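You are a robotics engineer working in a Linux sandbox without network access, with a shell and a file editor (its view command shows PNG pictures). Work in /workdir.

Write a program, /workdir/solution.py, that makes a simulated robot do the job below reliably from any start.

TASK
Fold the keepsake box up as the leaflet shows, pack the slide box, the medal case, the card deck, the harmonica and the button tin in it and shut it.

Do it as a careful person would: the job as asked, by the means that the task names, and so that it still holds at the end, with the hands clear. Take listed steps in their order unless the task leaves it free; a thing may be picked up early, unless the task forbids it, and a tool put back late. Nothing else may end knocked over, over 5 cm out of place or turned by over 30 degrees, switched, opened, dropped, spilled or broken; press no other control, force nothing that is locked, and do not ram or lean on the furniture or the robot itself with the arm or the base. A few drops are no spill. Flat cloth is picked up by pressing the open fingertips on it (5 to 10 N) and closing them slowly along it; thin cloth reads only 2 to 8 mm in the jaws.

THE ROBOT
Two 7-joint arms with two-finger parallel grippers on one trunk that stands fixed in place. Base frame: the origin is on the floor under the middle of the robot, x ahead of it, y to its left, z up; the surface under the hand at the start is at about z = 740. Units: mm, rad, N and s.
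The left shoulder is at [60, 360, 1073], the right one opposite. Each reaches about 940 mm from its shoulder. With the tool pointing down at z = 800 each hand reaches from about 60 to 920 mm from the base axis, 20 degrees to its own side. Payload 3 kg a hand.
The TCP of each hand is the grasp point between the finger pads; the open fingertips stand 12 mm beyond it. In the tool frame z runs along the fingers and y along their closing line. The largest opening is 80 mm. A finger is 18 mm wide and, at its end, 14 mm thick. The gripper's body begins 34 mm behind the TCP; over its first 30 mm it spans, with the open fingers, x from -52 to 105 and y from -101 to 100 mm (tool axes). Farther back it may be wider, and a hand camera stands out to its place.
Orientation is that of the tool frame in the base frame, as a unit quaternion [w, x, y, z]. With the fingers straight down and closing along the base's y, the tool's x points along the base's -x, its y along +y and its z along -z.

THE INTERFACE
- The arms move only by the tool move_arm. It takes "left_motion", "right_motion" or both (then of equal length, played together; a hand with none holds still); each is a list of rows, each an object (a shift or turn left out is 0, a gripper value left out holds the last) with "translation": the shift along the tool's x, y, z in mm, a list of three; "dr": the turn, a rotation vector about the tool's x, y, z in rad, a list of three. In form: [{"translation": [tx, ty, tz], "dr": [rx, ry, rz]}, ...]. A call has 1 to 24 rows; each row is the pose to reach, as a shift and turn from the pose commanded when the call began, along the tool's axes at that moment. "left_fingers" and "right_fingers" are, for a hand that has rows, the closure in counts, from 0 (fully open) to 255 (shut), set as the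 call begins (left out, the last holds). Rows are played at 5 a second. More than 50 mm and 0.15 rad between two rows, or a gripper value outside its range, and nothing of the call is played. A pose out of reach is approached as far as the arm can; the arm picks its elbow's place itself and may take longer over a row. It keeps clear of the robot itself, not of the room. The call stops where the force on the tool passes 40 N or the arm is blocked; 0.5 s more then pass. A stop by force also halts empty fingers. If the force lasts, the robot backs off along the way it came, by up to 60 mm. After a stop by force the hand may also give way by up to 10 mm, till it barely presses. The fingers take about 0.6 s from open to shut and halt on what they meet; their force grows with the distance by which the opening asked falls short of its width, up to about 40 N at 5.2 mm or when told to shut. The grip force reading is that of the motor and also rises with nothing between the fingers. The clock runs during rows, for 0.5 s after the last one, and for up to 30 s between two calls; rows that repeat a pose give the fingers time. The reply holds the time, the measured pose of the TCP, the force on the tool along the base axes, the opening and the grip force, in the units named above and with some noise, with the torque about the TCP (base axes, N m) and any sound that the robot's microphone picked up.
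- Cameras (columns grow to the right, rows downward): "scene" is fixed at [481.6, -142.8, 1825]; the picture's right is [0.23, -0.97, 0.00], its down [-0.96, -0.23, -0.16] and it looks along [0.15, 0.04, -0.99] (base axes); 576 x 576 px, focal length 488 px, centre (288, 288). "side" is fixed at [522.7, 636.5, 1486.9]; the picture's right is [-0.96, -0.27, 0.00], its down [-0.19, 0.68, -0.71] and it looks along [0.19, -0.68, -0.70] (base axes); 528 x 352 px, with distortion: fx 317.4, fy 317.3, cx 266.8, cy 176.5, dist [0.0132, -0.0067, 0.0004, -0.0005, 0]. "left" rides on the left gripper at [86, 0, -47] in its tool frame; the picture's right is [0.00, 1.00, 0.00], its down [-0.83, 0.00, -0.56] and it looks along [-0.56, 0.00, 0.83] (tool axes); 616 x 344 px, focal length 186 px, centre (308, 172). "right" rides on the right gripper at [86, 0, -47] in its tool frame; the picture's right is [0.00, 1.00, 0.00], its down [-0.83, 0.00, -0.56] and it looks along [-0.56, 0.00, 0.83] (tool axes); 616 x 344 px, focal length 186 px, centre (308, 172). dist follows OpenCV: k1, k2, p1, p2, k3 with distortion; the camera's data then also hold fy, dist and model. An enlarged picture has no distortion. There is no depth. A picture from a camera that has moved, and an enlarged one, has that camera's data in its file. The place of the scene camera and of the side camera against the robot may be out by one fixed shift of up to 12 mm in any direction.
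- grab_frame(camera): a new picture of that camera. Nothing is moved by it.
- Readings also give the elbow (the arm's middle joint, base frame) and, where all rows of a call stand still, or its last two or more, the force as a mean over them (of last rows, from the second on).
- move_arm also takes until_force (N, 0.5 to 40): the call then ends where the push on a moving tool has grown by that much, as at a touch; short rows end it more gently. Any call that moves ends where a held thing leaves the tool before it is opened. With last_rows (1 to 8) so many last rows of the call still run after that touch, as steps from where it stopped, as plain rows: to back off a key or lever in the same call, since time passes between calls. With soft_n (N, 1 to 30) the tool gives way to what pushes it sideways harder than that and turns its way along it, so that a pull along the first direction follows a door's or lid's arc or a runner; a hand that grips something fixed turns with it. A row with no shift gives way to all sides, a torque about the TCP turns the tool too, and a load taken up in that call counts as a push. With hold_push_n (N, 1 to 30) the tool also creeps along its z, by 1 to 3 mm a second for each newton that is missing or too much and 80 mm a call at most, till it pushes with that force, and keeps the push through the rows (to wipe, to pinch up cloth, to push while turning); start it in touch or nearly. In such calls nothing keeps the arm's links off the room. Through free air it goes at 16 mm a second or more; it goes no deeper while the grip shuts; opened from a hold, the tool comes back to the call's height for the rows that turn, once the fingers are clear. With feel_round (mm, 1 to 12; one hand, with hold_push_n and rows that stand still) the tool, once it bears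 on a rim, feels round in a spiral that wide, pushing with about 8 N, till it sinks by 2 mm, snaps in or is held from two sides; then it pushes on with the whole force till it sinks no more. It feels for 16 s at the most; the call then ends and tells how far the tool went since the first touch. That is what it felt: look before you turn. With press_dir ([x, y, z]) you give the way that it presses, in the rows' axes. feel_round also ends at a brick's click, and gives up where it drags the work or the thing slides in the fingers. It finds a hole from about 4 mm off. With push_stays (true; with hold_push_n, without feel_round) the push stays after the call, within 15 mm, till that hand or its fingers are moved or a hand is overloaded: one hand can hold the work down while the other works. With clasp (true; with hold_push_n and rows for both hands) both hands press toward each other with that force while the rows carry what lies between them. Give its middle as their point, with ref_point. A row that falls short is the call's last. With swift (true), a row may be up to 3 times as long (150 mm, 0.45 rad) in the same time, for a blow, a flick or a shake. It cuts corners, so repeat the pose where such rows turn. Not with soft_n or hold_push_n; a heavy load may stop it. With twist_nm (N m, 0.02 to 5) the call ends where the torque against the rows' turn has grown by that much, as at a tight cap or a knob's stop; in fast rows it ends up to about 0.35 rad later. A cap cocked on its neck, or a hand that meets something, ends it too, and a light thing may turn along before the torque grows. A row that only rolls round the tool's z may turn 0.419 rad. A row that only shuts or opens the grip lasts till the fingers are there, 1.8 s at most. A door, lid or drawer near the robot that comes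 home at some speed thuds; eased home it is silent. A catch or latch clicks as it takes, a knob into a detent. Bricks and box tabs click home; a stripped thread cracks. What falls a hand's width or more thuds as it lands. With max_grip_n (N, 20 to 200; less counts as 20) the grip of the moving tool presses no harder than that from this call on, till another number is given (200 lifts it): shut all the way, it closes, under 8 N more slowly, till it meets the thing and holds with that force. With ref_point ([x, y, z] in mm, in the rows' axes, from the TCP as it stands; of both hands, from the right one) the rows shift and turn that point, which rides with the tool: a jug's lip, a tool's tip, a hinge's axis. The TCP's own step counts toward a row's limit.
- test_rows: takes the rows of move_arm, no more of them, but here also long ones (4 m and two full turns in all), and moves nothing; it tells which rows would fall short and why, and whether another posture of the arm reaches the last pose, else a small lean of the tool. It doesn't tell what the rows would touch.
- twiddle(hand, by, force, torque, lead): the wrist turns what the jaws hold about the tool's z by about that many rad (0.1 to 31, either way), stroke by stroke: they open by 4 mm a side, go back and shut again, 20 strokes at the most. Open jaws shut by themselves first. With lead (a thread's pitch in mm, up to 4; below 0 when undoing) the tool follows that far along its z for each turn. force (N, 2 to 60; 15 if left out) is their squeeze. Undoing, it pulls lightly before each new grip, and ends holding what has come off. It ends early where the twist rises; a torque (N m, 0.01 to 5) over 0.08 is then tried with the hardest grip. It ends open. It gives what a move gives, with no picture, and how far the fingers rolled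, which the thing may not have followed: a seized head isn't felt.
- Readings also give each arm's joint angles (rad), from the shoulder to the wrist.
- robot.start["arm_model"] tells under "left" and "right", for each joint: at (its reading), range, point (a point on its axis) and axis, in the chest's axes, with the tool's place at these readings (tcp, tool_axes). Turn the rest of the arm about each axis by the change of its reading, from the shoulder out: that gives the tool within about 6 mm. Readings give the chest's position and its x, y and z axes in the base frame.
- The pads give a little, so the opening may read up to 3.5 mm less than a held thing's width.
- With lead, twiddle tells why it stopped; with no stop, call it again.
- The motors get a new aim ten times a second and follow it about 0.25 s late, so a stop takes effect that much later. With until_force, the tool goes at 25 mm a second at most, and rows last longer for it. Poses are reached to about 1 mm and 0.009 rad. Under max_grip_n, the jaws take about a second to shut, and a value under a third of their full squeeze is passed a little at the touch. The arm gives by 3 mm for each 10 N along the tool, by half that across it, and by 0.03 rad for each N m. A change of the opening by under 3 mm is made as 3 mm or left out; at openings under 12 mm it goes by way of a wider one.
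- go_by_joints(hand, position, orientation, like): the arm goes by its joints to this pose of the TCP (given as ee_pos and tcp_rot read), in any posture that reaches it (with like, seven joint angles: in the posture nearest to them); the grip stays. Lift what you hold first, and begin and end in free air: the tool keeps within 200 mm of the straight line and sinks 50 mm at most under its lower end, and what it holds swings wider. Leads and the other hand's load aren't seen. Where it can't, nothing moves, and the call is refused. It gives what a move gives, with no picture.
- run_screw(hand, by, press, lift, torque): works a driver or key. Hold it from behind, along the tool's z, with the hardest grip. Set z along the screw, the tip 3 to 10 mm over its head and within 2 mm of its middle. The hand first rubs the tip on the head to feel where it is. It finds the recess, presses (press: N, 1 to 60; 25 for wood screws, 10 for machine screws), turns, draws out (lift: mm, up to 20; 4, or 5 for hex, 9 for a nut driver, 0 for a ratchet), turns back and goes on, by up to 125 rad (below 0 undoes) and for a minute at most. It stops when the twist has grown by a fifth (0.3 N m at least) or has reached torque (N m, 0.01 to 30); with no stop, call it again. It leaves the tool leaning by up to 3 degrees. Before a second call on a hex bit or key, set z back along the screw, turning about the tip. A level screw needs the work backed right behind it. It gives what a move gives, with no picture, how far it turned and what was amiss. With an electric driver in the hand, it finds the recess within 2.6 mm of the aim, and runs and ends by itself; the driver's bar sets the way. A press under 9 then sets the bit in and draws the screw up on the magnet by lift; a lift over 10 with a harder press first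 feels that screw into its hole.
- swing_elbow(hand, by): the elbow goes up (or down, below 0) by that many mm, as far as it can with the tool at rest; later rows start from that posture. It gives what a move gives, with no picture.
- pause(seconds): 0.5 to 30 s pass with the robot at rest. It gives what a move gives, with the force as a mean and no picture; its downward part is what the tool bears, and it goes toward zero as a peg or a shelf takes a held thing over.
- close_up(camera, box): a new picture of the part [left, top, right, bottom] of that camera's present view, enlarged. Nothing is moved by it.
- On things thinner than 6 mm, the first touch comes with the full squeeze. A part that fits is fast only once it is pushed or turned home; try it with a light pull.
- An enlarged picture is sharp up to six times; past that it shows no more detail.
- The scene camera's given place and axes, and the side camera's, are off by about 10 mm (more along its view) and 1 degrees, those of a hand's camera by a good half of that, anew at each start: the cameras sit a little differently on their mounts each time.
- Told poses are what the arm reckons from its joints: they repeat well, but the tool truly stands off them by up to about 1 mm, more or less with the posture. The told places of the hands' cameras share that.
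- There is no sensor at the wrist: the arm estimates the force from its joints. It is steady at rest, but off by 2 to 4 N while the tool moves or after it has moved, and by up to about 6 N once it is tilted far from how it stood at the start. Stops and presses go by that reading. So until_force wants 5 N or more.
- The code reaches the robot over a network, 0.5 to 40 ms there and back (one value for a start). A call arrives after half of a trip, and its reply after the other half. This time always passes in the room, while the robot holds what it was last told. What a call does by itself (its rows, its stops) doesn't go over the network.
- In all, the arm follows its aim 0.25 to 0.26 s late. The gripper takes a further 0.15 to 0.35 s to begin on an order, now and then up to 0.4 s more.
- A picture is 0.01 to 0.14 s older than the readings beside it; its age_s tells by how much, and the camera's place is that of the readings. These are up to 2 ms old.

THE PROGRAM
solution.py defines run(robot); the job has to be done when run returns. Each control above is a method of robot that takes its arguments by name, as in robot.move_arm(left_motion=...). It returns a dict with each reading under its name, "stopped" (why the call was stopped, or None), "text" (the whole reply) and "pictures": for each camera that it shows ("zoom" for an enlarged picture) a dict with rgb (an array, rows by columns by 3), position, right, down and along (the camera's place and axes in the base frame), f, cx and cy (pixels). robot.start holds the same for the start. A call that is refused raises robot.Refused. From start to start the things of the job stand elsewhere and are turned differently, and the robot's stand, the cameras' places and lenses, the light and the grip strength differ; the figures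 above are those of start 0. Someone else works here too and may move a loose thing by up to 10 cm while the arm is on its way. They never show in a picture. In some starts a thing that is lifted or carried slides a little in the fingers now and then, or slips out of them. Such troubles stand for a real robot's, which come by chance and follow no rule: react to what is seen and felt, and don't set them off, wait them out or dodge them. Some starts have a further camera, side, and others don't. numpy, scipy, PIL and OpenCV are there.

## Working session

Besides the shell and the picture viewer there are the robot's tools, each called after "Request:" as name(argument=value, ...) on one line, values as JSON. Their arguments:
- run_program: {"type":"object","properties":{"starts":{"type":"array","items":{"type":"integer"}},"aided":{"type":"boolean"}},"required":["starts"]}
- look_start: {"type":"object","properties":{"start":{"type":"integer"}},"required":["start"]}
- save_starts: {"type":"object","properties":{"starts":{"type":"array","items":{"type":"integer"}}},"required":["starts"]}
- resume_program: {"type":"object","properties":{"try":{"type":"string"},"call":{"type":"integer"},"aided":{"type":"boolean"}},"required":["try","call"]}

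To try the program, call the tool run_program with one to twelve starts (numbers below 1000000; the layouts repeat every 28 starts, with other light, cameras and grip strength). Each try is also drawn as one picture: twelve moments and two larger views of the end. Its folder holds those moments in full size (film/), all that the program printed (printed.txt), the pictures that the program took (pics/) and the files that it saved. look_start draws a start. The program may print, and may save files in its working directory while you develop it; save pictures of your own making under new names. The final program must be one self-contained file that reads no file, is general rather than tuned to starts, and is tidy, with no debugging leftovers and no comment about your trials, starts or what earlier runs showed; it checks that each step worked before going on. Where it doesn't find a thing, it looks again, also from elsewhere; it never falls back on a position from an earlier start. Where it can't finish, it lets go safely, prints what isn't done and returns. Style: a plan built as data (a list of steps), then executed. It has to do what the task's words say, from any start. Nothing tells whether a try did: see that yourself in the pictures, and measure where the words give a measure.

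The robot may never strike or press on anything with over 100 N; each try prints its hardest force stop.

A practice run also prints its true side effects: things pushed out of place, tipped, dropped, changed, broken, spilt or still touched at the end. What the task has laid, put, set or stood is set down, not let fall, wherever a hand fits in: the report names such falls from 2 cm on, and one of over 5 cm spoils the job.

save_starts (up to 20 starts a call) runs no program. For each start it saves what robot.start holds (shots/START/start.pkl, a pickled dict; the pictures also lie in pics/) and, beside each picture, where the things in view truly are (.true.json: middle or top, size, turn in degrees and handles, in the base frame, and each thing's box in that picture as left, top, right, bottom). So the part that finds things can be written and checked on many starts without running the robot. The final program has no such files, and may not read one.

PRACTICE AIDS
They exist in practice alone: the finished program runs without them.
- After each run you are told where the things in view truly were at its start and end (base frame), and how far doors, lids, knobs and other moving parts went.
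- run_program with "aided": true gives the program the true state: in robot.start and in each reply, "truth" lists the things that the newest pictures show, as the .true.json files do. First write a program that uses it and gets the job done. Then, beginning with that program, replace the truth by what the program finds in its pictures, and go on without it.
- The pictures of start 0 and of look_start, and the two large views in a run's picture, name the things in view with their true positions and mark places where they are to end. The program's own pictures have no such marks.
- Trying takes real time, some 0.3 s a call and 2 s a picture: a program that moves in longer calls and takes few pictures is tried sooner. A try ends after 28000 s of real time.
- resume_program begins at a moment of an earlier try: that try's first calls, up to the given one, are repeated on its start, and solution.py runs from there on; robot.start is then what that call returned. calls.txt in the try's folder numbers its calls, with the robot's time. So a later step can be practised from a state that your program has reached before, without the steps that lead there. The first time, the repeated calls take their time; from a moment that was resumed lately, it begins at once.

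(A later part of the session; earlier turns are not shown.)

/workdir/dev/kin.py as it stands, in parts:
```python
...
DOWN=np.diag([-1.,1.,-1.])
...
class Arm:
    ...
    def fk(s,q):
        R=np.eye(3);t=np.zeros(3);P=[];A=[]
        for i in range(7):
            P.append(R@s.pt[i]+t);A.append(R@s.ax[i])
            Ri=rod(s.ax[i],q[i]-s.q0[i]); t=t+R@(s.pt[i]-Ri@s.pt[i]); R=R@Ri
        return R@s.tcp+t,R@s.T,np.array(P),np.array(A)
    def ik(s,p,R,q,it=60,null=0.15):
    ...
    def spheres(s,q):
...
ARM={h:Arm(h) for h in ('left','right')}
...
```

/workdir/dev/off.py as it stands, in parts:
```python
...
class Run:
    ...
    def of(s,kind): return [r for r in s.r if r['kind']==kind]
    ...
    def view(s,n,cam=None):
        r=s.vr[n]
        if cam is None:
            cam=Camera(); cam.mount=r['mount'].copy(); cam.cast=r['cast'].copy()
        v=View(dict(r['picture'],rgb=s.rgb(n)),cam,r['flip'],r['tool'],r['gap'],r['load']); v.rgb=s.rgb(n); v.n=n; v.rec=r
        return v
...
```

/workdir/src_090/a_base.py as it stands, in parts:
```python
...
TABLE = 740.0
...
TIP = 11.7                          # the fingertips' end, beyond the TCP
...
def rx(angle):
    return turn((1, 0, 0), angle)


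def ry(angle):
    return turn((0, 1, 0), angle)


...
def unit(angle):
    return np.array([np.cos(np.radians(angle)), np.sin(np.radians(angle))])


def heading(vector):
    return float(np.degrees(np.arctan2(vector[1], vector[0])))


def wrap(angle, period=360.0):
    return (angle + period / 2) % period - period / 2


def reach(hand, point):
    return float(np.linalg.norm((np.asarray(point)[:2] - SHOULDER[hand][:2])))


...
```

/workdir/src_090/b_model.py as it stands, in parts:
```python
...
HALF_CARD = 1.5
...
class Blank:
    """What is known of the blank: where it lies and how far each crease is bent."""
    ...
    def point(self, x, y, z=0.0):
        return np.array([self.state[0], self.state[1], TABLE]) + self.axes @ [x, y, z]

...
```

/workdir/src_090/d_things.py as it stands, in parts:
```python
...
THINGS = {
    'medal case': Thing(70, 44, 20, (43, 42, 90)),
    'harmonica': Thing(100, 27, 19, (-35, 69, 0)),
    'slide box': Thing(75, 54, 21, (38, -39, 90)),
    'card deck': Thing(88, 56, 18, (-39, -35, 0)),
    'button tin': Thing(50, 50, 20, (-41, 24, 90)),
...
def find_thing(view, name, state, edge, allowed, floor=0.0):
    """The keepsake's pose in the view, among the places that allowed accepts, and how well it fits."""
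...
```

```bash
cd /workdir/dev && cat > ../tmp/elb.py <<'E'
import sys; sys.path.insert(0,'/workdir/dev')
from off import *
import kin
A=kin.ARM['right']
b=Blank(); b.state[:3]=620,-210,0
def lid_point(back,lid,length): return [106.5, HALF_CARD] + 51.1 * unit(back) + length * unit(back + lid)
def out(q):
    S=A.spheres(q); return round((-S[:,1]+S[:,3]).max())
def elbow_up(q,p,R):
    for _ in range(300):
        t,T,P,Ax=A.fk(q); J=np.vstack([np.cross(Ax,t-P).T/300,Ax.T]); n=np.linalg.svd(J)[2][-1]
        dz=(A.fk(q+0.01*n)[2][3][2]-P[3][2])
        if abs(dz)<0.05: break
        q2,e,m=A.ik(p,R,q+0.02*np.sign(dz)*n,it=3,null=0)
        if m.min()<0.1: break
        q=q2
    return q
for goal,tilt,ups in [((88,8,50),-15,()),((88,8,50),-15,(15,24,30)),((88,8,50),-15,(20,30)),((88,8,50),-5,()),((88,8,50),0,()),((88,8,40),0,()),((88,8,50),10,())]:
    first=np.array([23,-2,0.]); first[2]=first.sum()+57-75; goal=np.array(goal,float)
    def pose(part,o=0):
        back, lid, lean = first + (goal - first) * [part, min(1, 3.5 * part), part]
        y, z = lid_point(back, lid, 203.5) + (30 + o) * unit(90 + lean)
        return b.point(-30, y, z), b.axes @ rx(lean) @ ry(tilt) @ DOWN
    q,e,m=A.ik(*pose(0),np.array([0.55, 0.65, 0.21, 1.78, -0.38, 0.43, 1.04]),null=0); o=[]; print(goal,tilt,ups,'e0',round(e),np.round(q,2).tolist())
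    for i in range(1,35):
        P=pose(min(1,i/30),max(0,i-30)*14)
        q,e,m=A.ik(*P,q,it=8,null=0); o.append(out(q))
        if i in ups: q=elbow_up(q,*P)
        if i in (24,30,34): print('   ',i,np.round(q,2).tolist(),out(q))
    print('    max',max(o))
E
python3 ../tmp/elb.py
```

```text
[88.  8. 50.] -15 () e0 0 [0.63, 0.7, 0.15, 1.67, -0.43, 0.59, 1.07]
    24 [-0.65, 0.16, 1.11, 2.28, 1.02, 0.41, -0.36] 462
    30 [-0.85, 0.08, 1.13, 2.32, 1.32, 0.66, -0.67] 470
    34 [-0.93, -0.1, 1.06, 2.32, 1.31, 0.89, -0.64] 438
    max 470
[88.  8. 50.] -15 (15, 24, 30) e0 0 [0.63, 0.7, 0.15, 1.67, -0.43, 0.59, 1.07]
    24 [-0.22, 0.1, 0.67, 2.26, 1.12, 0.47, -0.42] 441
    30 [-0.34, 0.05, 0.61, 2.31, 1.35, 0.7, -0.68] 456
    34 [-0.4, -0.06, 0.55, 2.33, 1.27, 0.84, -0.63] 455
    max 456
[88.  8. 50.] -15 (20, 30) e0 0 [0.63, 0.7, 0.15, 1.67, -0.43, 0.59, 1.07]
    24 [-0.37, 0.11, 0.82, 2.26, 1.1, 0.46, -0.41] 446
    30 [-0.5, 0.05, 0.77, 2.32, 1.35, 0.69, -0.68] 459
    34 [-0.56, -0.06, 0.7, 2.32, 1.28, 0.85, -0.63] 452
    max 459
[88.  8. 50.] -5 () e0 0 [0.52, 0.75, 0.28, 1.56, -0.3, 0.77, 0.93]
    24 [-0.44, 0.16, 0.84, 2.19, 0.88, 0.65, -0.26] 460
    30 [-0.59, 0.13, 0.81, 2.24, 1.1, 0.84, -0.54] 477
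    34 [-0.66, 0.02, 0.77, 2.23, 1.07, 1.0, -0.52] 469
    max 477
[88.  8. 50.] 0 () e0 0 [0.48, 0.79, 0.33, 1.49, -0.25, 0.87, 0.87]
    24 [-0.43, 0.2, 0.8, 2.14, 0.8, 0.76, -0.22] 466
    30 [-0.57, 0.17, 0.78, 2.19, 1.0, 0.92, -0.48] 484
    34 [-0.64, 0.07, 0.74, 2.18, 0.98, 1.07, -0.47] 480
    max 484
[88.  8. 40.] 0 () e0 0 [0.48, 0.79, 0.33, 1.49, -0.25, 0.87, 0.87]
    24 [-0.27, 0.17, 0.68, 2.12, 0.63, 0.76, -0.05] 453
    30 [-0.4, 0.12, 0.65, 2.18, 0.83, 0.87, -0.31] 467
    34 [-0.45, 0.02, 0.61, 2.16, 0.82, 1.02, -0.31] 465
    max 467
[88.  8. 50.] 10 () e0 0 [0.44, 0.88, 0.39, 1.32, -0.17, 1.09, 0.79]
    24 [-0.4, 0.29, 0.76, 2.03, 0.66, 0.96, -0.14] 477
    30 [-0.56, 0.27, 0.75, 2.08, 0.82, 1.09, -0.38] 501
    34 [-0.63, 0.19, 0.73, 2.05, 0.81, 1.23, -0.38] 501
    max 501
```

```bash
cd /workdir && cat > tmp/reachmap.py <<'E'
import sys; sys.path.insert(0,'/workdir/dev')
from off import *
# for each step of a real run: the farthest plan reach of the wrist-corrected tool, relative to the blank's true place
import kin,re
for name in sys.argv[1:]:
    R=Run(name); step=None; out={}
    for r in R.r:
        if r['kind']=='step': step=r['title']
        if r['kind']!='move': continue
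        h=r['hand']; q=np.array(r['q'][h]); 
        if q[3]<out.get(step,(9,))[0]: out[step]=(round(q[3],2),h[0],np.round(r['pos']).tolist(),round(reach(h,r['pos'])),r['truth'][:16],r['n'])
    print(name)
    for k,v in out.items():
        if v[0]<1.45: print('  ',k,v)
E
python3 tmp/reachmap.py 090_start1 090_start3 090_start8; python3 -c "
import sys; sys.path.insert(0,'dev')
import kin,numpy as np
A=kin.ARM['right']
for x in range(740,880,10):
    q,e,m=A.ik(np.array([x,-360,755.]),kin.DOWN,[0,.8,0,1.4,0,.9,0],null=0); print(x-60,round(e,1),np.round(q,2).tolist())
"
```

```text
090_start1
   tune the right camera (np.float64(1.44), 'r', [676.0, 19.0, 890.0], 724, 'T 689 -36 12 ', 31)
   raise the near side wall (np.float64(1.14), 'r', [749.0, -25.0, 836.0], 766, 'T 689 -36 12 ', 69)
   raise the far side wall (np.float64(1.06), 'r', [748.0, -32.0, 755.0], 762, 'T 630 -30 0 NS=6', 188)
   crease the side walls upright (np.float64(0.94), 'r', [770.0, -30.0, 790.0], 783, 'T 631 -28 0 FS=7', 338)
   fold the back ears in (np.float64(1.13), 'l', [798.0, 108.0, 766.0], 779, 'T 638 -28 1 nfe=', 404)
   fold the front ears in (np.float64(1.15), 'r', [802.0, -159.0, 766.0], 769, 'T 637 -28 1 nbe=', 442)
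090_start3
   tune the right camera (np.float64(1.11), 'r', [669.0, 97.0, 970.0], 761, 'T 671 14 -13 ', 28)
   raise the near side wall (np.float64(1.13), 'r', [736.0, -2.0, 834.0], 765, 'T 670 12 -12 NS=', 163)
   raise the far side wall (np.float64(1.25), 'r', [718.0, -29.0, 754.0], 737, 'T 600 -29 0 NS=7', 249)
   crease the side walls upright (np.float64(1.27), 'r', [731.0, -36.0, 789.0], 745, 'T 589 -31 -1 FS=', 362)
   fold the back ears in (np.float64(1.39), 'l', [756.0, 103.0, 766.0], 742, 'T 593 -31 0 nfe=', 429)
   pack the slide box (np.float64(1.34), 'l', [650.0, -74.0, 764.0], 732, 'T 613 -33 -2 FW=', 1126)
   pack the card deck (np.float64(1.38), 'l', [651.0, -74.0, 870.0], 733, 'T 613 -33 -2 FW=', 1130)
   pack the button tin (np.float64(0.96), 'r', [859.0, -149.0, 774.0], 826, 'T 613 -33 -2 FW=', 1156)
090_start8
   raise the near side wall (np.float64(1.36), 'r', [700.0, 1.0, 834.0], 735, 'T 633 -10 8 ', 54)
   raise the far side wall (np.float64(1.26), 'r', [718.0, -29.0, 754.0], 737, 'T 601 -29 0 NS=6', 177)
   crease the side walls upright (np.float64(1.25), 'r', [735.0, -35.0, 789.0], 749, 'T 594 -30 -2 FS=', 283)
   fold the back ears in (np.float64(1.34), 'l', [765.0, 105.0, 766.0], 750, 'T 602 -30 0 nfe=', 349)
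   fold the front ears in (np.float64(1.43), 'r', [763.0, -165.0, 766.0], 730, 'T 601 -30 0 nbe=', 387)
   pack the harmonica (np.float64(1.33), 'r', [792.0, -393.0, 761.0], 733, 'T 589 -33 1 FW=8', 977)
   pack the slide box (np.float64(0.86), 'l', [920.0, 392.0, 777.0], 861, 'T 589 -33 1 FW=8', 998)
680 0.0 [-0.0, 0.86, 0.0, 1.63, 0.0, 0.65, -0.0]
690 0.0 [-0.0, 0.89, 0.0, 1.58, 0.0, 0.68, -0.0]
700 0.0 [-0.0, 0.91, 0.0, 1.52, 0.0, 0.7, -0.0]
710 0.0 [-0.0, 0.94, 0.0, 1.47, 0.0, 0.73, -0.0]
720 0.0 [-0.0, 0.97, 0.0, 1.41, 0.0, 0.76, -0.0]
730 0.0 [-0.0, 1.0, 0.0, 1.35, 0.0, 0.79, -0.0]
740 0.0 [-0.0, 1.04, 0.0, 1.28, 0.0, 0.82, -0.0]
750 0.0 [-0.0, 1.08, 0.0, 1.21, 0.0, 0.86, -0.0]
760 0.0 [-0.0, 1.12, 0.0, 1.13, 0.0, 0.9, -0.0]
770 0.0 [-0.0, 1.17, 0.0, 1.03, 0.0, 0.94, -0.0]
780 0.0 [-0.0, 1.22, 0.0, 0.92, 0.0, 0.99, -0.0]
790 0.0 [-0.0, 1.3, 0.0, 0.78, -0.0, 1.06, -0.0]
800 1.3 [-0.0, 1.47, 0.0, 0.47, -0.0, 1.2, 0.0]
810 22.1 [-0.0, 1.65, 0.0, 0.13, -0.0, 1.35, 0.0]
```

```bash
cd /workdir/dev && cat > inhand.py <<'E'
from off import *
from multiprocessing import Pool
def one(d):
    R=Run(os.path.basename(d)); out=[]
    edge=[r['job']['edge'] for r in R.of('step') if r['job']['edge']][0]
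    ms=R.of('measure')
    for n,r in R.vr.items():
        if not len(r['load']) or n not in R.file: continue
        tool=r['tool']
        name=min(THINGS,key=lambda k:np.nan_to_num(np.linalg.norm(r['things'][k][:2]-tool[0][:2]),nan=999)+3*abs(THINGS[k].width-1-r['gap']))
        if abs(THINGS[name].width-1-r['gap'])>5: continue
        st=[m for m in ms if m['n']>=n][0]['state']
        r['load']=(); v=R.view(n)
        floor=tool[0][2]-TABLE-TIP-9
        pose,fit=find_thing(v,name,st,edge,lambda p:np.linalg.norm(p-tool[0][:2])<90,floor)
        t=(r['things'][name][:2]-tool[0][:2])@tool[1][:2,:2]
        e=(pose[:2]-tool[0][:2])@tool[1][:2,:2] if pose is not None else np.full(2,np.nan)
        out.append(f"{os.path.basename(d)} {n} {name:10} true {t} yaw {wrap(r['things'][name][2]-heading(tool[1][:,0]),180):.0f} est {e} fit {fit:.2f}"+('  <<<' if not abs(e[0]-t[0])<5 or fit<0.4 else ''))
    return out
with Pool(4) as p:
    for o in p.map(one,sorted(sum((glob.glob(f'/workdir/runs/{a}_start*') for a in sys.argv[1:]),[]))): print('\n'.join(o))
E
python3 inhand.py 088 090 > ../tmp/ih.txt; wc -l ../tmp/ih.txt; grep -c "<<<" ../tmp/ih.txt; grep "<<<" ../tmp/ih.txt | head -70; head -20 ../tmp/ih.txt
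```

```text
168 ../tmp/ih.txt
6
088_start5 1094 harmonica  true [-0.6  1.3] yaw -0 est [-36.1   0.3] fit 0.53  <<<
090_start2 1075 harmonica  true [-3.8  0.2] yaw 0 est [-13.6   1.2] fit 0.65  <<<
090_start2 1119 card deck  true [-0.3 -0.6] yaw -0 est [4.9 3.8] fit 0.58  <<<
090_start3 1101 harmonica  true [-0.9 -0.4] yaw -0 est [-6.4  1.1] fit 0.70  <<<
090_start4 979 harmonica  true [51.6  2.9] yaw -4 est [60.9  3.9] fit 0.30  <<<
090_start4 982 harmonica  true [51.6  3.5] yaw -5 est [58.9  3.3] fit 0.32  <<<
088_start0 1108 medal case true [0.6 0.2] yaw 0 est [-1.5  0.1] fit 0.63
088_start0 1111 medal case true [1.  0.4] yaw 0 est [-1.6  1.4] fit 0.66
088_start10 955 medal case true [0.9 0.1] yaw -0 est [-1.3  0.7] fit 0.69
088_start10 958 medal case true [ 0.6 -0.2] yaw -0 est [-0.1  0.6] fit 0.72
088_start10 977 harmonica  true [ 0.5 -0.2] yaw 1 est [2.8 2. ] fit 0.70
088_start10 980 harmonica  true [-0.4  0.1] yaw 0 est [-3.5 -0.3] fit 0.70
088_start10 999 slide box  true [ 0.3 -0.5] yaw -0 est [-1.2  0.8] fit 0.75
088_start10 1002 slide box  true [ 0.  -0.2] yaw -0 est [-0.8 -0.7] fit 0.81
088_start10 1021 card deck  true [ 0.6 -0.4] yaw -0 est [0.9 1.6] fit 0.74
088_start10 1024 card deck  true [1.3 0. ] yaw -0 est [0.2 0.6] fit 0.70
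088_start10 1053 button tin true [-0.3 -0.5] yaw 42 est [0.3 0.1] fit 0.62
088_start10 1056 button tin true [-0.3 -0.4] yaw 43 est [0.2 0.1] fit 0.66
088_start11 1025 medal case true [1.9 1.3] yaw 0 est [0.5 0.3] fit 0.65
088_start11 1028 medal case true [2.9 0.6] yaw -0 est [1.6 1. ] fit 0.65
088_start11 1047 harmonica  true [1.7 0.3] yaw 0 est [3.4 0.7] fit 0.70
088_start11 1050 harmonica  true [1.1 0.3] yaw -0 est [ 1.  -0.9] fit 0.72
088_start11 1069 slide box  true [0.3 1. ] yaw 0 est [0.1 1.2] fit 0.73
088_start11 1072 slide box  true [ 1.4 -0. ] yaw 1 est [1.6 1. ] fit 0.80
088_start11 1102 card deck  true [ 0.5 -0.1] yaw -1 est [-0.   1.7] fit 0.71
088_start11 1105 card deck  true [0.3 0.1] yaw -0 est [-1.2 -0.8] fit 0.71
```

```bash
cd /workdir; wc -l src/*.py; cat src/a_base.py
```

```text
  259 src/a_base.py
  128 src/b_model.py
  237 src/c_vision.py
  118 src/d_things.py
  164 src/e_pinch.py
  418 src/f_job.py
  461 src/g_fold.py
 1785 total
"""Fold the keepsake box, pack the five keepsakes in it and shut it.

Lengths are in mm, angles in degrees, forces in N. All is worked out for a blank whose lid
lies to the robot's left; for one that lies the other way round, the room is mirrored.

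The blank's own frame has its origin on the table under the middle of the base, x across the
blank (away from the robot) and y along it, from the front wall to the lid.
"""
from collections import namedtuple

import cv2
import numpy as np
from scipy.spatial.transform import Rotation

TABLE = 740.0
HANDS = ('left', 'right')
OTHER = {'left': 'right', 'right': 'left'}
SIDE = {'left': 1, 'right': -1}
SHOULDER = {hand: np.array([60.0, 360.0 * SIDE[hand], 1073.0]) for hand in HANDS}
REACH = 775.0                       # from the shoulder, in plan, with the fingers on the table
DOWN = np.diag([-1.0, 1.0, -1.0])   # fingers down, closing along y, camera toward the robot
UP = np.array([0.0, 0.0, 1.0])
TIP = 11.7                          # the fingertips' end, beyond the TCP
FINGER = 13.5                       # a fingertip's thickness
HALF_FINGER = 8.75                  # half its width


class Stopped(Exception):
    """A move ended short of its goal."""


class GiveUp(Exception):
    """A step could not be done."""


def turn(axis, angle):
    """The rotation by angle about a unit axis."""
    x, y, z = axis
    cross = np.array([[0, -z, y], [z, 0, -x], [-y, x, 0]], float)
    angle = np.radians(angle)
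    return np.eye(3) + np.sin(angle) * cross + (1 - np.cos(angle)) * cross @ cross


def rx(angle):
    return turn((1, 0, 0), angle)


def ry(angle):
    return turn((0, 1, 0), angle)


def rz(angle):
    return turn((0, 0, 1), angle)


def unit(angle):
    return np.array([np.cos(np.radians(angle)), np.sin(np.radians(angle))])


def heading(vector):
    return float(np.degrees(np.arctan2(vector[1], vector[0])))


def wrap(angle, period=360.0):
    return (angle + period / 2) % period - period / 2


def reach(hand, point):
    return float(np.linalg.norm((np.asarray(point)[:2] - SHOULDER[hand][:2])))


def tip_pose(point, rotation, x=0.0, y=0.0):
    """The pose that brings the point (x, y) of the plane of the fingertips to point."""
    return np.asarray(point, float) - rotation @ [x, y, TIP], rotation


def raised(pose, height):
    return pose[0] + UP * height, pose[1]


# ---------------------------------------------------------------------------------- the arms

class Arms:
    """Moves the hands to poses (position, rotation) given in the base frame."""

    def __init__(self, robot):
        self.robot = robot
        self.reply = robot.start
        self.flip = np.eye(3)
        self.name = {hand: hand for hand in HANDS}
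        self.aim = {hand: self.pose(hand) for hand in HANDS}
        self.clicks = 0

    def mirror(self):
        """From now on, see the room mirrored left to right."""
        self.flip = np.diag([1.0, -1.0, 1.0])
        self.name = OTHER
        old = self.aim
        self.aim = {OTHER[hand]: (self.flip @ p, self.flip @ r @ self.flip) for hand, (p, r) in old.items()}

    def read(self, hand, what):
        return self.reply[f'{self.name[hand]}_{what}']

    def pose(self, hand):
        w, x, y, z = self.read(hand, 'tcp_rot')
        rotation = Rotation.from_quat([x, y, z, w]).as_matrix()
        return self.flip @ self.read(hand, 'ee_pos'), self.flip @ rotation @ self.flip

    def force(self, hand):
        return self.flip @ self.read(hand, 'contact_force')

    def gap(self, hand):
        return self.read(hand, 'finger_gap')

    def call(self, control, **options):
        self.reply = getattr(self.robot, control)(**options)
        self.clicks += str(self.reply.get('heard', '')).count('click')

    def pause(self, seconds):
        self.call('pause', seconds=seconds)
        if self.reply['stopped']:
            self.aim = {hand: self.pose(hand) for hand in HANDS}
            raise Stopped(self.reply['stopped'])

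    def picture(self, hand):
        """A picture from the hand at rest in free air."""
        self.pause(0.5)
        self.aim[hand] = self.pose(hand)
        return self.robot.grab_frame(camera=self.name[hand])['pictures'][self.name[hand]]

    def play(self, hand, poses, gap=None, **options):
        """One call of move_arm, with a row for each pose."""
        name = self.name[hand]
        if gap is not None:
            options[f'{name}_fingers'] = int(round(255 * (1 - np.clip(gap, 0, 80) / 80)))
        for _ in range(10):
            origin, axes = self.aim[hand]
            rows = [{'translation': (self.flip @ axes.T @ (p - origin)).tolist(),
                     'dr': Rotation.from_matrix(self.flip @ axes.T @ r @ self.flip).as_rotvec().tolist()}
                    for p, r in poses]
            self.call('move_arm', **{f'{name}_motion': rows}, **options)
            why = self.reply['stopped']
            if not why and any(key.startswith(name) and 'out of reach' in key for key in self.reply):
                why = 'out of reach'
            if not why:
                self.aim[hand] = poses[-1]
                return
            here = self.aim[hand] = self.pose(hand)
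            if 'held thing left' not in why:
                break
            nearest = np.argmin([np.linalg.norm(p - here[0]) + 100 * np.linalg.norm(r - here[1]) for p, r in poses])
            poses = poses[nearest:]
        raise Stopped(why)

    def move(self, hand, poses, gap=None, step=40.0, swing=7.5, **options):
        """Go through the poses in straight lines, in rows of at most step mm and swing degrees."""
        rows = []
        p0, r0 = self.aim[hand]
        for p, r in poses:
            spin = Rotation.from_matrix(r0.T @ r).as_rotvec()
            span = max(np.linalg.norm(p - p0) / step, np.degrees(np.linalg.norm(spin)) / swing)
            count = max(1, int(np.ceil(span - 1e-6)))
            for part in np.arange(1, count + 1) / count:
                rows.append((p0 + (p - p0) * part, r0 @ Rotation.from_rotvec(spin * part).as_matrix()))
            p0, r0 = p, r
        for first in range(0, len(rows), 24):
            self.play(hand, rows[first:first + 24], gap, **options)

    def shift(self, hand, offset, gap=None, **options):
        p, r = self.aim[hand]
        self.move(hand, [(p + offset, r)], gap, **options)

    def grip(self, hand, gap, rows=4, **options):
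        """Open or shut the fingers. A jolt as they meet something is no reason to stop."""
        pose = self.aim[hand]
        try:
            self.play(hand, [pose] * rows, gap, **options)
        except Stopped:
            self.play(hand, [pose] * rows, gap, **options)

    def touch(self, hand, pose, force=7):
        """Go slowly to pose; True if the hand met something on the way."""
        try:
            self.move(hand, [pose], step=5, until_force=force)
        except Stopped:
            return True
        return False

    def inward(self, hand):
        way = (SHOULDER[hand] - self.aim[hand][0]) * [1, 1, 0]
        return way / np.linalg.norm(way)

    def trim(self, hand, wanted, limit):
        """The shift that brings the force on the tool toward wanted, given how the arm yields."""
        shift = (self.force(hand) - wanted) * [0.13, 0.13, 0.3]
        shift -= 0.22 * shift[2] * self.inward(hand)
        return shift * min(1.0, limit / (np.linalg.norm(shift) + 1e-9))

    def bear(self, hand, wanted, limit=3.5, steps=12):
        """Sink in small steps till the force on the tool is as wanted."""
        for _ in range(steps):
            if self.force(hand)[2] > wanted[2] - 2:
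                return
            self.shift(hand, self.trim(hand, wanted, limit))

    def rise(self, hand, height, gap=None):
        """Go straight up out of a contact."""
        self.shift(hand, UP * height, gap)
        self.aim[hand] = self.pose(hand)

    def lift(self, hand, height, gap=None):
        """Rise till the TCP is at least height above the table."""
        rise = TABLE + height - self.aim[hand][0][2]
        if rise > 1:
            self.shift(hand, UP * rise, gap)

    def travel(self, hand, pose, gap=None, height=105.0):
        """Go to pose over the top of everything, turning the wrist by way of its middle."""
        p0, r0 = self.aim[hand]
        p1, r1 = pose
        way = []
        if p0[2] < TABLE + height - 1:
            self.lift(hand, height)
            p0 = self.aim[hand][0]
        above = np.append(p1[:2], max(p1[2], TABLE + height))
        start, end = heading(-r0[:, 0]), heading(-r1[:, 0])
        if abs(end - start) > 130:
            way.append(((p0 + above) / 2, rz((start + end) / 2) @ DOWN))
        way.append((above, r1))
        if above[2] > p1[2]:
            way.append(pose)
        self.move(hand, way, gap)

    def park(self, hand):
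        """Wait to the side, where the other arm has room. Going by the joints also sets the elbow straight."""
        name, spot = self.name[hand], np.array([350.0, 410.0 * SIDE[hand], TABLE + 230])
        if np.linalg.norm(self.aim[hand][0] - spot) < 8:
            return
        self.lift(hand, 130)
        swing = -0.17 * SIDE[name]
        try:
            self.call('go_by_joints', hand=name, position=(self.flip @ spot).tolist(), orientation=[0, 0, 1, 0],
                      like=[swing, -0.68, 0, 2.98, 0, 0.85, swing])
        except self.robot.Refused:
            self.travel(hand, (spot, DOWN))
        self.aim[hand] = self.pose(hand)
        if self.reply['stopped']:
            raise Stopped(self.reply['stopped'])

    def take_turn(self, hand):
        """Get the other arm out of the way, and straighten this one if its elbow has wandered."""
        self.park(OTHER[hand])
        self.straighten(hand)

    def straighten(self, hand):
        if abs(self.read(hand, 'joint angles')[2]) > 0.7:
            self.park(hand)
```

```bash
cd /workdir; cat src/b_model.py src/c_vision.py
```

```text
# --------------------------------------------------------------------------------- the blank

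Panel = namedtuple('Panel', 'parent hinge out length pieces')     # the pieces are convex outlines


def both_halves(half):
    return half + [(-x, y) for x, y in reversed(half)]


def cut_blank():
    """The panels of the flat blank, each after the one that it hangs on."""
    def strip(parent, start, end, half_widths, *more):
        outline = both_halves(list(zip(half_widths, (start, end))))
        return Panel(parent, (0, start), (0, np.sign(end)), abs(end - start), [outline, *more])

    tabs = [[(s * 38, -212), (s * 73, -212), (s * 73, -217), (s * 38, -217)] for s in (-1, 1)]
    panels = {
        'base': Panel(None, None, None, None, [both_halves([(101.6, -106.5), (101.6, 106.5)])]),
        'front wall': strip('base', -106.5, -157.6, (101.6, 101.6)),
        'wall top': strip('front wall', -157.6, -164.1, (98.8, 98.8)),
        'inner wall': strip('wall top', -164.1, -214.0, (99.0, 96.2), *tabs),
        'back wall': strip('base', 106.5, 157.6, (101.6, 101.6)),
        'lid': strip('back wall', 157.6, 360.5, (97.0, 97.0)),
        'flap': strip('lid', 360.5, 404.6, (93.0, 80.5)),
    }
    for name, s in (('near', -1), ('far', 1)):
        side = [(101.6, -103.2), (153.0, -103.2), (153.0, 103.2), (101.6, 103.2)]
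        panels[f'{name} side'] = Panel('base', (s * 101.6, 0), (s, 0), 51.4, [[(s * x, y) for x, y in side]])
        for end, e in (('front', -1), ('back', 1)):
            ear = [(104.8, 103.2), (150.8, 103.2), (150.8, 144.0), (140.5, 163.0), (104.8, 163.0)]
            panels[f'{name} {end} ear'] = Panel(f'{name} side', (s * 127, e * 103.2), (0, e), 59.8,
                                                [[(s * x, e * y) for x, y in ear]])
        wing = [(97.0, 163.0), (114.0, 171.5), (129.0, 190.0), (140.2, 212.0), (140.2, 338.5), (97.0, 355.5)]
        panels[f'{name} wing'] = Panel('lid', (s * 97, 240), (s, 0), 43.2, [[(s * x, y) for x, y in wing]])
    return panels


PANELS = cut_blank()
HINGES = [name for name, panel in PANELS.items() if panel.parent]
INDEX = {name: 3 + i for i, name in enumerate(HINGES)}     # a state is x, y, yaw and the hinges' angles
HALF_CARD = 1.5


def rim(outline, spacing=9.0):
    """Points round a panel's outline, the outline's direction at each, and which are corners."""
    corners = np.array([(x, y, 0.0) for x, y in outline])
    points, ways, is_corner = [], [], []
    for a, b in zip(corners, np.roll(corners, -1, axis=0)):
        length = np.linalg.norm(b - a)
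        count = max(2, int(round(length / spacing)))
        points += [a + (b - a) * i / count for i in range(count)]
        ways += [(b - a) / length] * count
        is_corner += [True] + [False] * (count - 1)
    return np.array(points), np.array(ways), np.array(is_corner)


RIMS = [(i, rim(outline)) for i, panel in enumerate(PANELS.values()) for outline in panel.pieces]
RIM_POINT, RIM_WAY, RIM_CORNER = (np.concatenate(part) for part in zip(*(parts for _, parts in RIMS)))
RIM_PANEL = np.concatenate([np.full(len(parts[0]), i) for i, parts in RIMS])
RIM_PARTS = np.split(np.arange(len(RIM_POINT)), np.cumsum([len(parts[0]) for _, parts in RIMS])[:-1])


def unfold(state):
    """Where each panel lies: its rotation and its offset, as two arrays."""
    placed = {'base': (rz(state[2]), np.array([state[0], state[1], TABLE + HALF_CARD]))}
    for name in HINGES:
        panel = PANELS[name]
        rotation, offset = placed[panel.parent]
        angle = state[INDEX[name]]
        if angle:
            fold = turn((panel.out[1], -panel.out[0], 0), angle)
            hinge = np.array([*panel.hinge, 0.0])
            rotation, offset = rotation @ fold, offset + rotation @ (hinge - fold @ hinge)
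        placed[name] = rotation, offset
    return tuple(np.array(part) for part in zip(*placed.values()))


def place(frames, points, panels):
    rotations, offsets = frames
    return np.einsum('nij,nj->ni', rotations[panels], points) + offsets[panels]


def faces(state):
    """The rim points of the card's lower and upper faces."""
    frames = unfold(state)
    middle = place(frames, RIM_POINT, RIM_PANEL)
    normal = HALF_CARD * frames[0][RIM_PANEL, :, 2]
    return np.stack([middle - normal, middle + normal])


def distance_to_blank(points, pose):
    """The least distance, in plan, from the points to a flat blank at pose."""
    local = (points - pose[:2]) @ rz(pose[2])[:2, :2]
    return min(np.linalg.norm(np.maximum(abs(local - middle) - half, 0), axis=1).min()
               for middle, half in (((0, 0), (153, 160)), ((0, 257), (140, 93)), ((0, 93.5), (97, 309.5))))


class Blank:
    """What is known of the blank: where it lies and how far each crease is bent."""

    def __init__(self):
        self.state = np.zeros(3 + len(HINGES))

    def __getitem__(self, hinge):
        return float(self.state[INDEX[hinge]])

    def __setitem__(self, hinge, angle):
        self.state[INDEX[hinge]] = angle

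    @property
    def yaw(self):
        return float(self.state[2])

    @property
    def axes(self):
        return rz(self.yaw)

    @property
    def height(self):
        return float(faces(self.state)[..., 2].max()) - TABLE

    def point(self, x, y, z=0.0):
        return np.array([self.state[0], self.state[1], TABLE]) + self.axes @ [x, y, z]

    def local(self, points):
        return (points - self.point(0, 0)) @ self.axes


# ---------------------------------------------------------------------------------- the eyes

NEAR = 20.0                          # what lies nearer to a camera's plane than this is not drawn
CARD_WARMTH, CARD_GREEN = 0.54, 0.07    # the colour of card


class Camera:
    """A hand's camera: how it sits off its told place, and its colour cast."""

    def __init__(self):
        self.mount = np.zeros(6)
        self.cast = np.zeros(2)


class View:
    """A picture of a hand's camera, with its colours as warmth (red over blue) and green."""

    def __init__(self, picture, camera, flip, tool, gap, load=()):
        self.camera = camera
        self.origin = flip @ picture['position']
        self.axes = np.array([picture['right'], picture['down'], picture['along']]) @ flip
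        self.f = picture['f']
        self.centre = np.array([picture['cx'], picture['cy']]) - 0.5
        smooth = cv2.GaussianBlur(np.asarray(picture['rgb'], np.float32), (0, 0), 0.7)
        red, green, blue = np.moveaxis(np.log(smooth + 4), 2, 0)
        self.hues = red - blue, green - (red + blue) / 2
        self.glare = smooth[..., 0] > 215
        self.shape = red.shape
        self.free = ~self.hidden(tool, gap, load)
        self.classify()

    def classify(self):
        self.warmth, self.green = (hue - np.float32(cast) for hue, cast in zip(self.hues, self.camera.cast))
        self.card = (self.warmth > 0.3) & (self.green > -0.02) & (self.green < 0.22) & self.free
        self.table = (self.warmth < -0.04) & (self.green > -0.015) & (self.green < 0.14) & self.free & ~self.glare
        evidence = np.where(self.card, 1, np.where(self.table, -1, -0.4 * self.free)).astype(np.float32)
        self.evidence = cv2.resize(evidence, None, fx=0.5, fy=0.5, interpolation=cv2.INTER_AREA)

    def balance(self, state):
        """Take the camera's colour cast from the card of the blank."""
        on_blank = (self.draw(faces(state)) > 0) & self.card
        if on_blank.sum() > 500:
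            self.camera.cast = np.array([np.median(hue[on_blank]) for hue in self.hues]) - [CARD_WARMTH, CARD_GREEN]
            self.classify()

    def hidden(self, tool, gap, load):
        """The part of the picture that the hand's own fingers, and its load, may hide."""
        parts = [[(x, side * (gap / 2 + y), z) for x in (-14, 14) for y, z in ((-4, 16), (18, 16), (-4, -40), (34, -40))]
                 for side in (-1, 1)]
        mask = np.zeros(self.shape, np.uint8)
        for corners in parts + [load]:
            self.fill(mask, self.project(tool[0] + np.reshape(corners, (-1, 3)) @ tool[1].T)[0])
        return mask > 0

    def lens(self, mount=None):
        mount = self.camera.mount if mount is None else mount
        axes = Rotation.from_rotvec(mount[3:], degrees=True).as_matrix() @ self.axes
        return self.origin + mount[:3] @ self.axes, axes

    def project(self, points, mount=None):
        """The pixels of points, and whether each lies before the camera."""
        origin, axes = self.lens(mount)
        local = (points - origin) @ axes.T
        return self.centre + self.f * local[..., :2] / np.maximum(local[..., 2:], NEAR), local[..., 2] > NEAR

    def ground(self, pixels, height=0.0):
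        """The points at that height over the table which show at pixels."""
        origin, axes = self.lens()
        rays = np.insert((pixels - self.centre) / self.f, 2, 1.0, axis=-1) @ axes
        return origin + rays * (TABLE + height - origin[2]) / np.minimum(rays[..., 2:], -0.05)

    @staticmethod
    def fill(mask, pixels):
        if len(pixels) > 2:
            cv2.fillConvexPoly(mask, cv2.convexHull(np.int32(np.clip(pixels, -1900, 1900) * 16)), 1, shift=4)

    @staticmethod
    def sample(image, pixels):
        pixels = np.float32(pixels).reshape(len(pixels), -1, 2)
        return cv2.remap(np.float32(image), pixels[..., 0], pixels[..., 1], cv2.INTER_LINEAR)

    def draw(self, points, scale=1.0):
        """The blank's silhouette, from the rim points of its two faces."""
        pixels, seen = self.project(points)
        pixels = (pixels + 0.5) * scale - 0.5
        mask = np.zeros(np.int32(np.multiply(self.shape, scale)), np.uint8)
        for part in RIM_PARTS:
            self.fill(mask, pixels[:, part][seen[:, part]])
        return mask

    def overlap(self, points):
        """How well the silhouette covers what looks like card, and nothing else."""
        return float((self.evidence * self.draw(points, 0.5)).sum())

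    def outline(self, state, search):
        """Rim points on the silhouette, each with the edge that the picture shows near it."""
        points = faces(state)
        mask = self.draw(points)
        pixels, seen = self.project(points)
        middle = pixels.mean(axis=0)
        frames = unfold(state)
        way = self.project(place(frames, RIM_POINT + RIM_WAY, RIM_PANEL))[0] - self.project(points.mean(axis=0))[0]
        normal = way[:, ::-1] * [1, -1] / (np.linalg.norm(way, axis=1, keepdims=True) + 1e-9)
        spread = abs(((pixels[1] - middle) * normal).sum(axis=1, keepdims=True))
        covered = [self.sample(mask, middle + s * (spread + 2.5) * normal)[:, 0] > 0.05 for s in (1, -1)]
        normal[covered[0]] *= -1
        upper = ((pixels[1] - pixels[0]) * normal).sum(axis=1) > 0
        edge = np.where(upper[:, None], pixels[1], pixels[0])
        inside = ((edge > search + 3) & (edge < np.array(self.shape[::-1]) - search - 4)).all(axis=1)
        keep = np.flatnonzero(seen.all(axis=0) & inside & (covered[0] != covered[1]) & ~RIM_CORNER)
        offsets = np.arange(-search - 2, search + 2.1, 0.5)
        line = edge[keep, None] + offsets[:, None] * normal[keep, None]
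        if len(keep):
            free = self.sample(self.free, line).min(axis=1) > 0.5
            keep, line = keep[free], line[free]
        if not len(keep):
            return None
        warmth, card = self.sample(self.warmth, line), self.sample(self.card, line)
        level = warmth - (CARD_WARMTH + np.clip(warmth[:, 4:].min(axis=1, keepdims=True), -0.35, 0.15)) / 2
        crossing = (level[:, 3:-4] > 0) & (level[:, 4:-3] <= 0) & (card[:, :-7] > 0.5) & (card[:, 7:] < 0.5)
        best = np.where(crossing, abs(offsets[3:-4] + 0.25), 99).argmin(axis=1) + 3
        row = np.arange(len(keep))
        a, b = level[row, best], level[row, best + 1]
        offset = offsets[best] + 0.5 * a / np.maximum(a - b, 1e-6)
        found = crossing.any(axis=1)
        local = RIM_POINT[keep] + np.where(upper[keep], HALF_CARD, -HALF_CARD)[:, None] * UP
        return Edges(self, local, RIM_PANEL[keep], normal[keep],
                     (edge[keep] * normal[keep]).sum(axis=1) + np.where(found, offset, 0), found)


class Edges(namedtuple('Edges', 'view points panels normals levels found')):
    def misfit(self, frames, mount=None):
        """By how many pixels the edges seen lie outside the model's."""
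        pixels, _ = self.view.project(place(frames, self.points, self.panels), mount)
        return self.levels - (pixels * self.normals).sum(axis=1)


def ascend(score, start, steps, halvings):
    """A nearby maximum of score, by trying each of the steps both ways, then smaller ones."""
    best, top = np.array(start, float), score(start)
    for scale in 0.5 ** np.arange(halvings + 1):
        for _ in range(12):
            before = top
            for step in steps:
                for sign in (scale, -scale):
                    value = score(best + sign * step)
                    if value > top:
                        best, top = best + sign * step, value
                        break
            if top == before:
                break
    return best, top


def coarse_pose(views, state, step, halvings):
    """Shift and turn the blank till its silhouette covers the card."""
    local = (faces(state) - [state[0], state[1], 0]) @ rz(state[2])

    def score(pose):
        points = local @ rz(pose[2]).T + [pose[0], pose[1], 0]
        return sum(view.overlap(points) for view in views)

    along = unit(state[2])
    steps = [np.array([step, 0, 0]), np.array([0, step, 0]), np.array([0, 0, step / 4]),
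             np.array([*(along * step), step / 4])]
    pose, top = ascend(score, state[:3], steps, halvings)
    return np.concatenate([pose, state[3:]]), top


def coarse_angles(views, state, hinge, low, high):
    """The state with the hinge at each angle where the silhouette covers the card well, the best first."""
    trials = np.tile(state, (int((high - low) / 4) + 1, 1))
    trials[:, INDEX[hinge]] = low + 4 * np.arange(len(trials))
    scores = np.array([sum(view.overlap(points) for view in views) for points in map(faces, trials)])
    scores -= 0.05 * abs(trials - state).sum(axis=1)
    padded = np.pad(scores, 1, constant_values=-np.inf)
    peaks = np.flatnonzero((scores >= padded[:-2]) & (scores > padded[2:]))
    return trials[peaks[np.argsort(-scores[peaks])]]


def fine_fit(views, state, doubt, camera=None):
    """Fit the state, which is known to within doubt, to the edges; given a camera, its mount too.

    Returns the state and the share of the silhouette that fits.
    """
    size = len(state)
    values = np.concatenate([state, camera.mount if camera else np.zeros(6)])
    prior = np.concatenate([state, np.zeros(6)])
    doubt = np.concatenate([doubt, [6, 6, 6, 1, 1, 1] if camera else np.zeros(6)])
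    free = np.flatnonzero(doubt)
    share = 0.0

    def misfit(edges, values):
        frames = unfold(values[:size])
        return np.concatenate([e.misfit(frames, values[size:] if camera else None) for e in edges])

    for search in (7, 5, 3, 3):
        edges = [e for e in (view.outline(values[:size], search) for view in views) if e]
        if not edges:
            return values[:size], 0.0
        found = np.concatenate([e.found for e in edges])
        error = misfit(edges, values)
        slopes = np.stack([error - misfit(edges, values + 0.1 * np.eye(len(values))[i]) for i in free], axis=1) / 0.1
        change = np.zeros(len(free))
        for scale in (search / 2, search / 4, search / 4):
            weights = found / (1 + ((error - slopes @ change) / scale) ** 2) ** 2
            change = np.linalg.solve((slopes.T * weights) @ slopes + np.diag(doubt[free] ** -2.0),
                                     (slopes.T * weights) @ error + (prior - values)[free] / doubt[free] ** 2)
        values[free] += change
        if camera:
            camera.mount = values[size:].copy()
        share = float((found & (abs(error - slopes @ change) < 1.2)).sum() / max(len(found), 30))
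    return values[:size], share


def pose_doubt(shift=30.0, spin=10.0):
    return np.concatenate([[shift, shift, spin], np.zeros(len(HINGES))])


def search_blank(views, state):
    """Look for the blank all over the views, however it is turned."""
    pixels = [np.argwhere(view.card[::4, ::4])[:, ::-1] * 4.0 for view in views]
    points = np.concatenate([view.ground(p) for view, p in zip(views, pixels)])
    points = points[(abs(points[:, 0] - 650) < 300) & (abs(points[:, 1]) < 600)]
    if len(points) < 50:
        return state, 0.0
    trials = []
    for yaw in range(0, 360, 30):
        trial = state.copy()
        trial[:3] = *(np.median(points, axis=0) - rz(yaw) @ [0, 90, 0])[:2], yaw
        trials.append(coarse_pose(views, trial, 40.0, 1))
    best = sorted(trials, key=lambda trial: -trial[1])[:4]
    state = max((coarse_pose(views, trial[0], 10.0, 1) for trial in best), key=lambda trial: trial[1])[0]
    state[2] = wrap(state[2])
    return fine_fit(views, state, pose_doubt())
```

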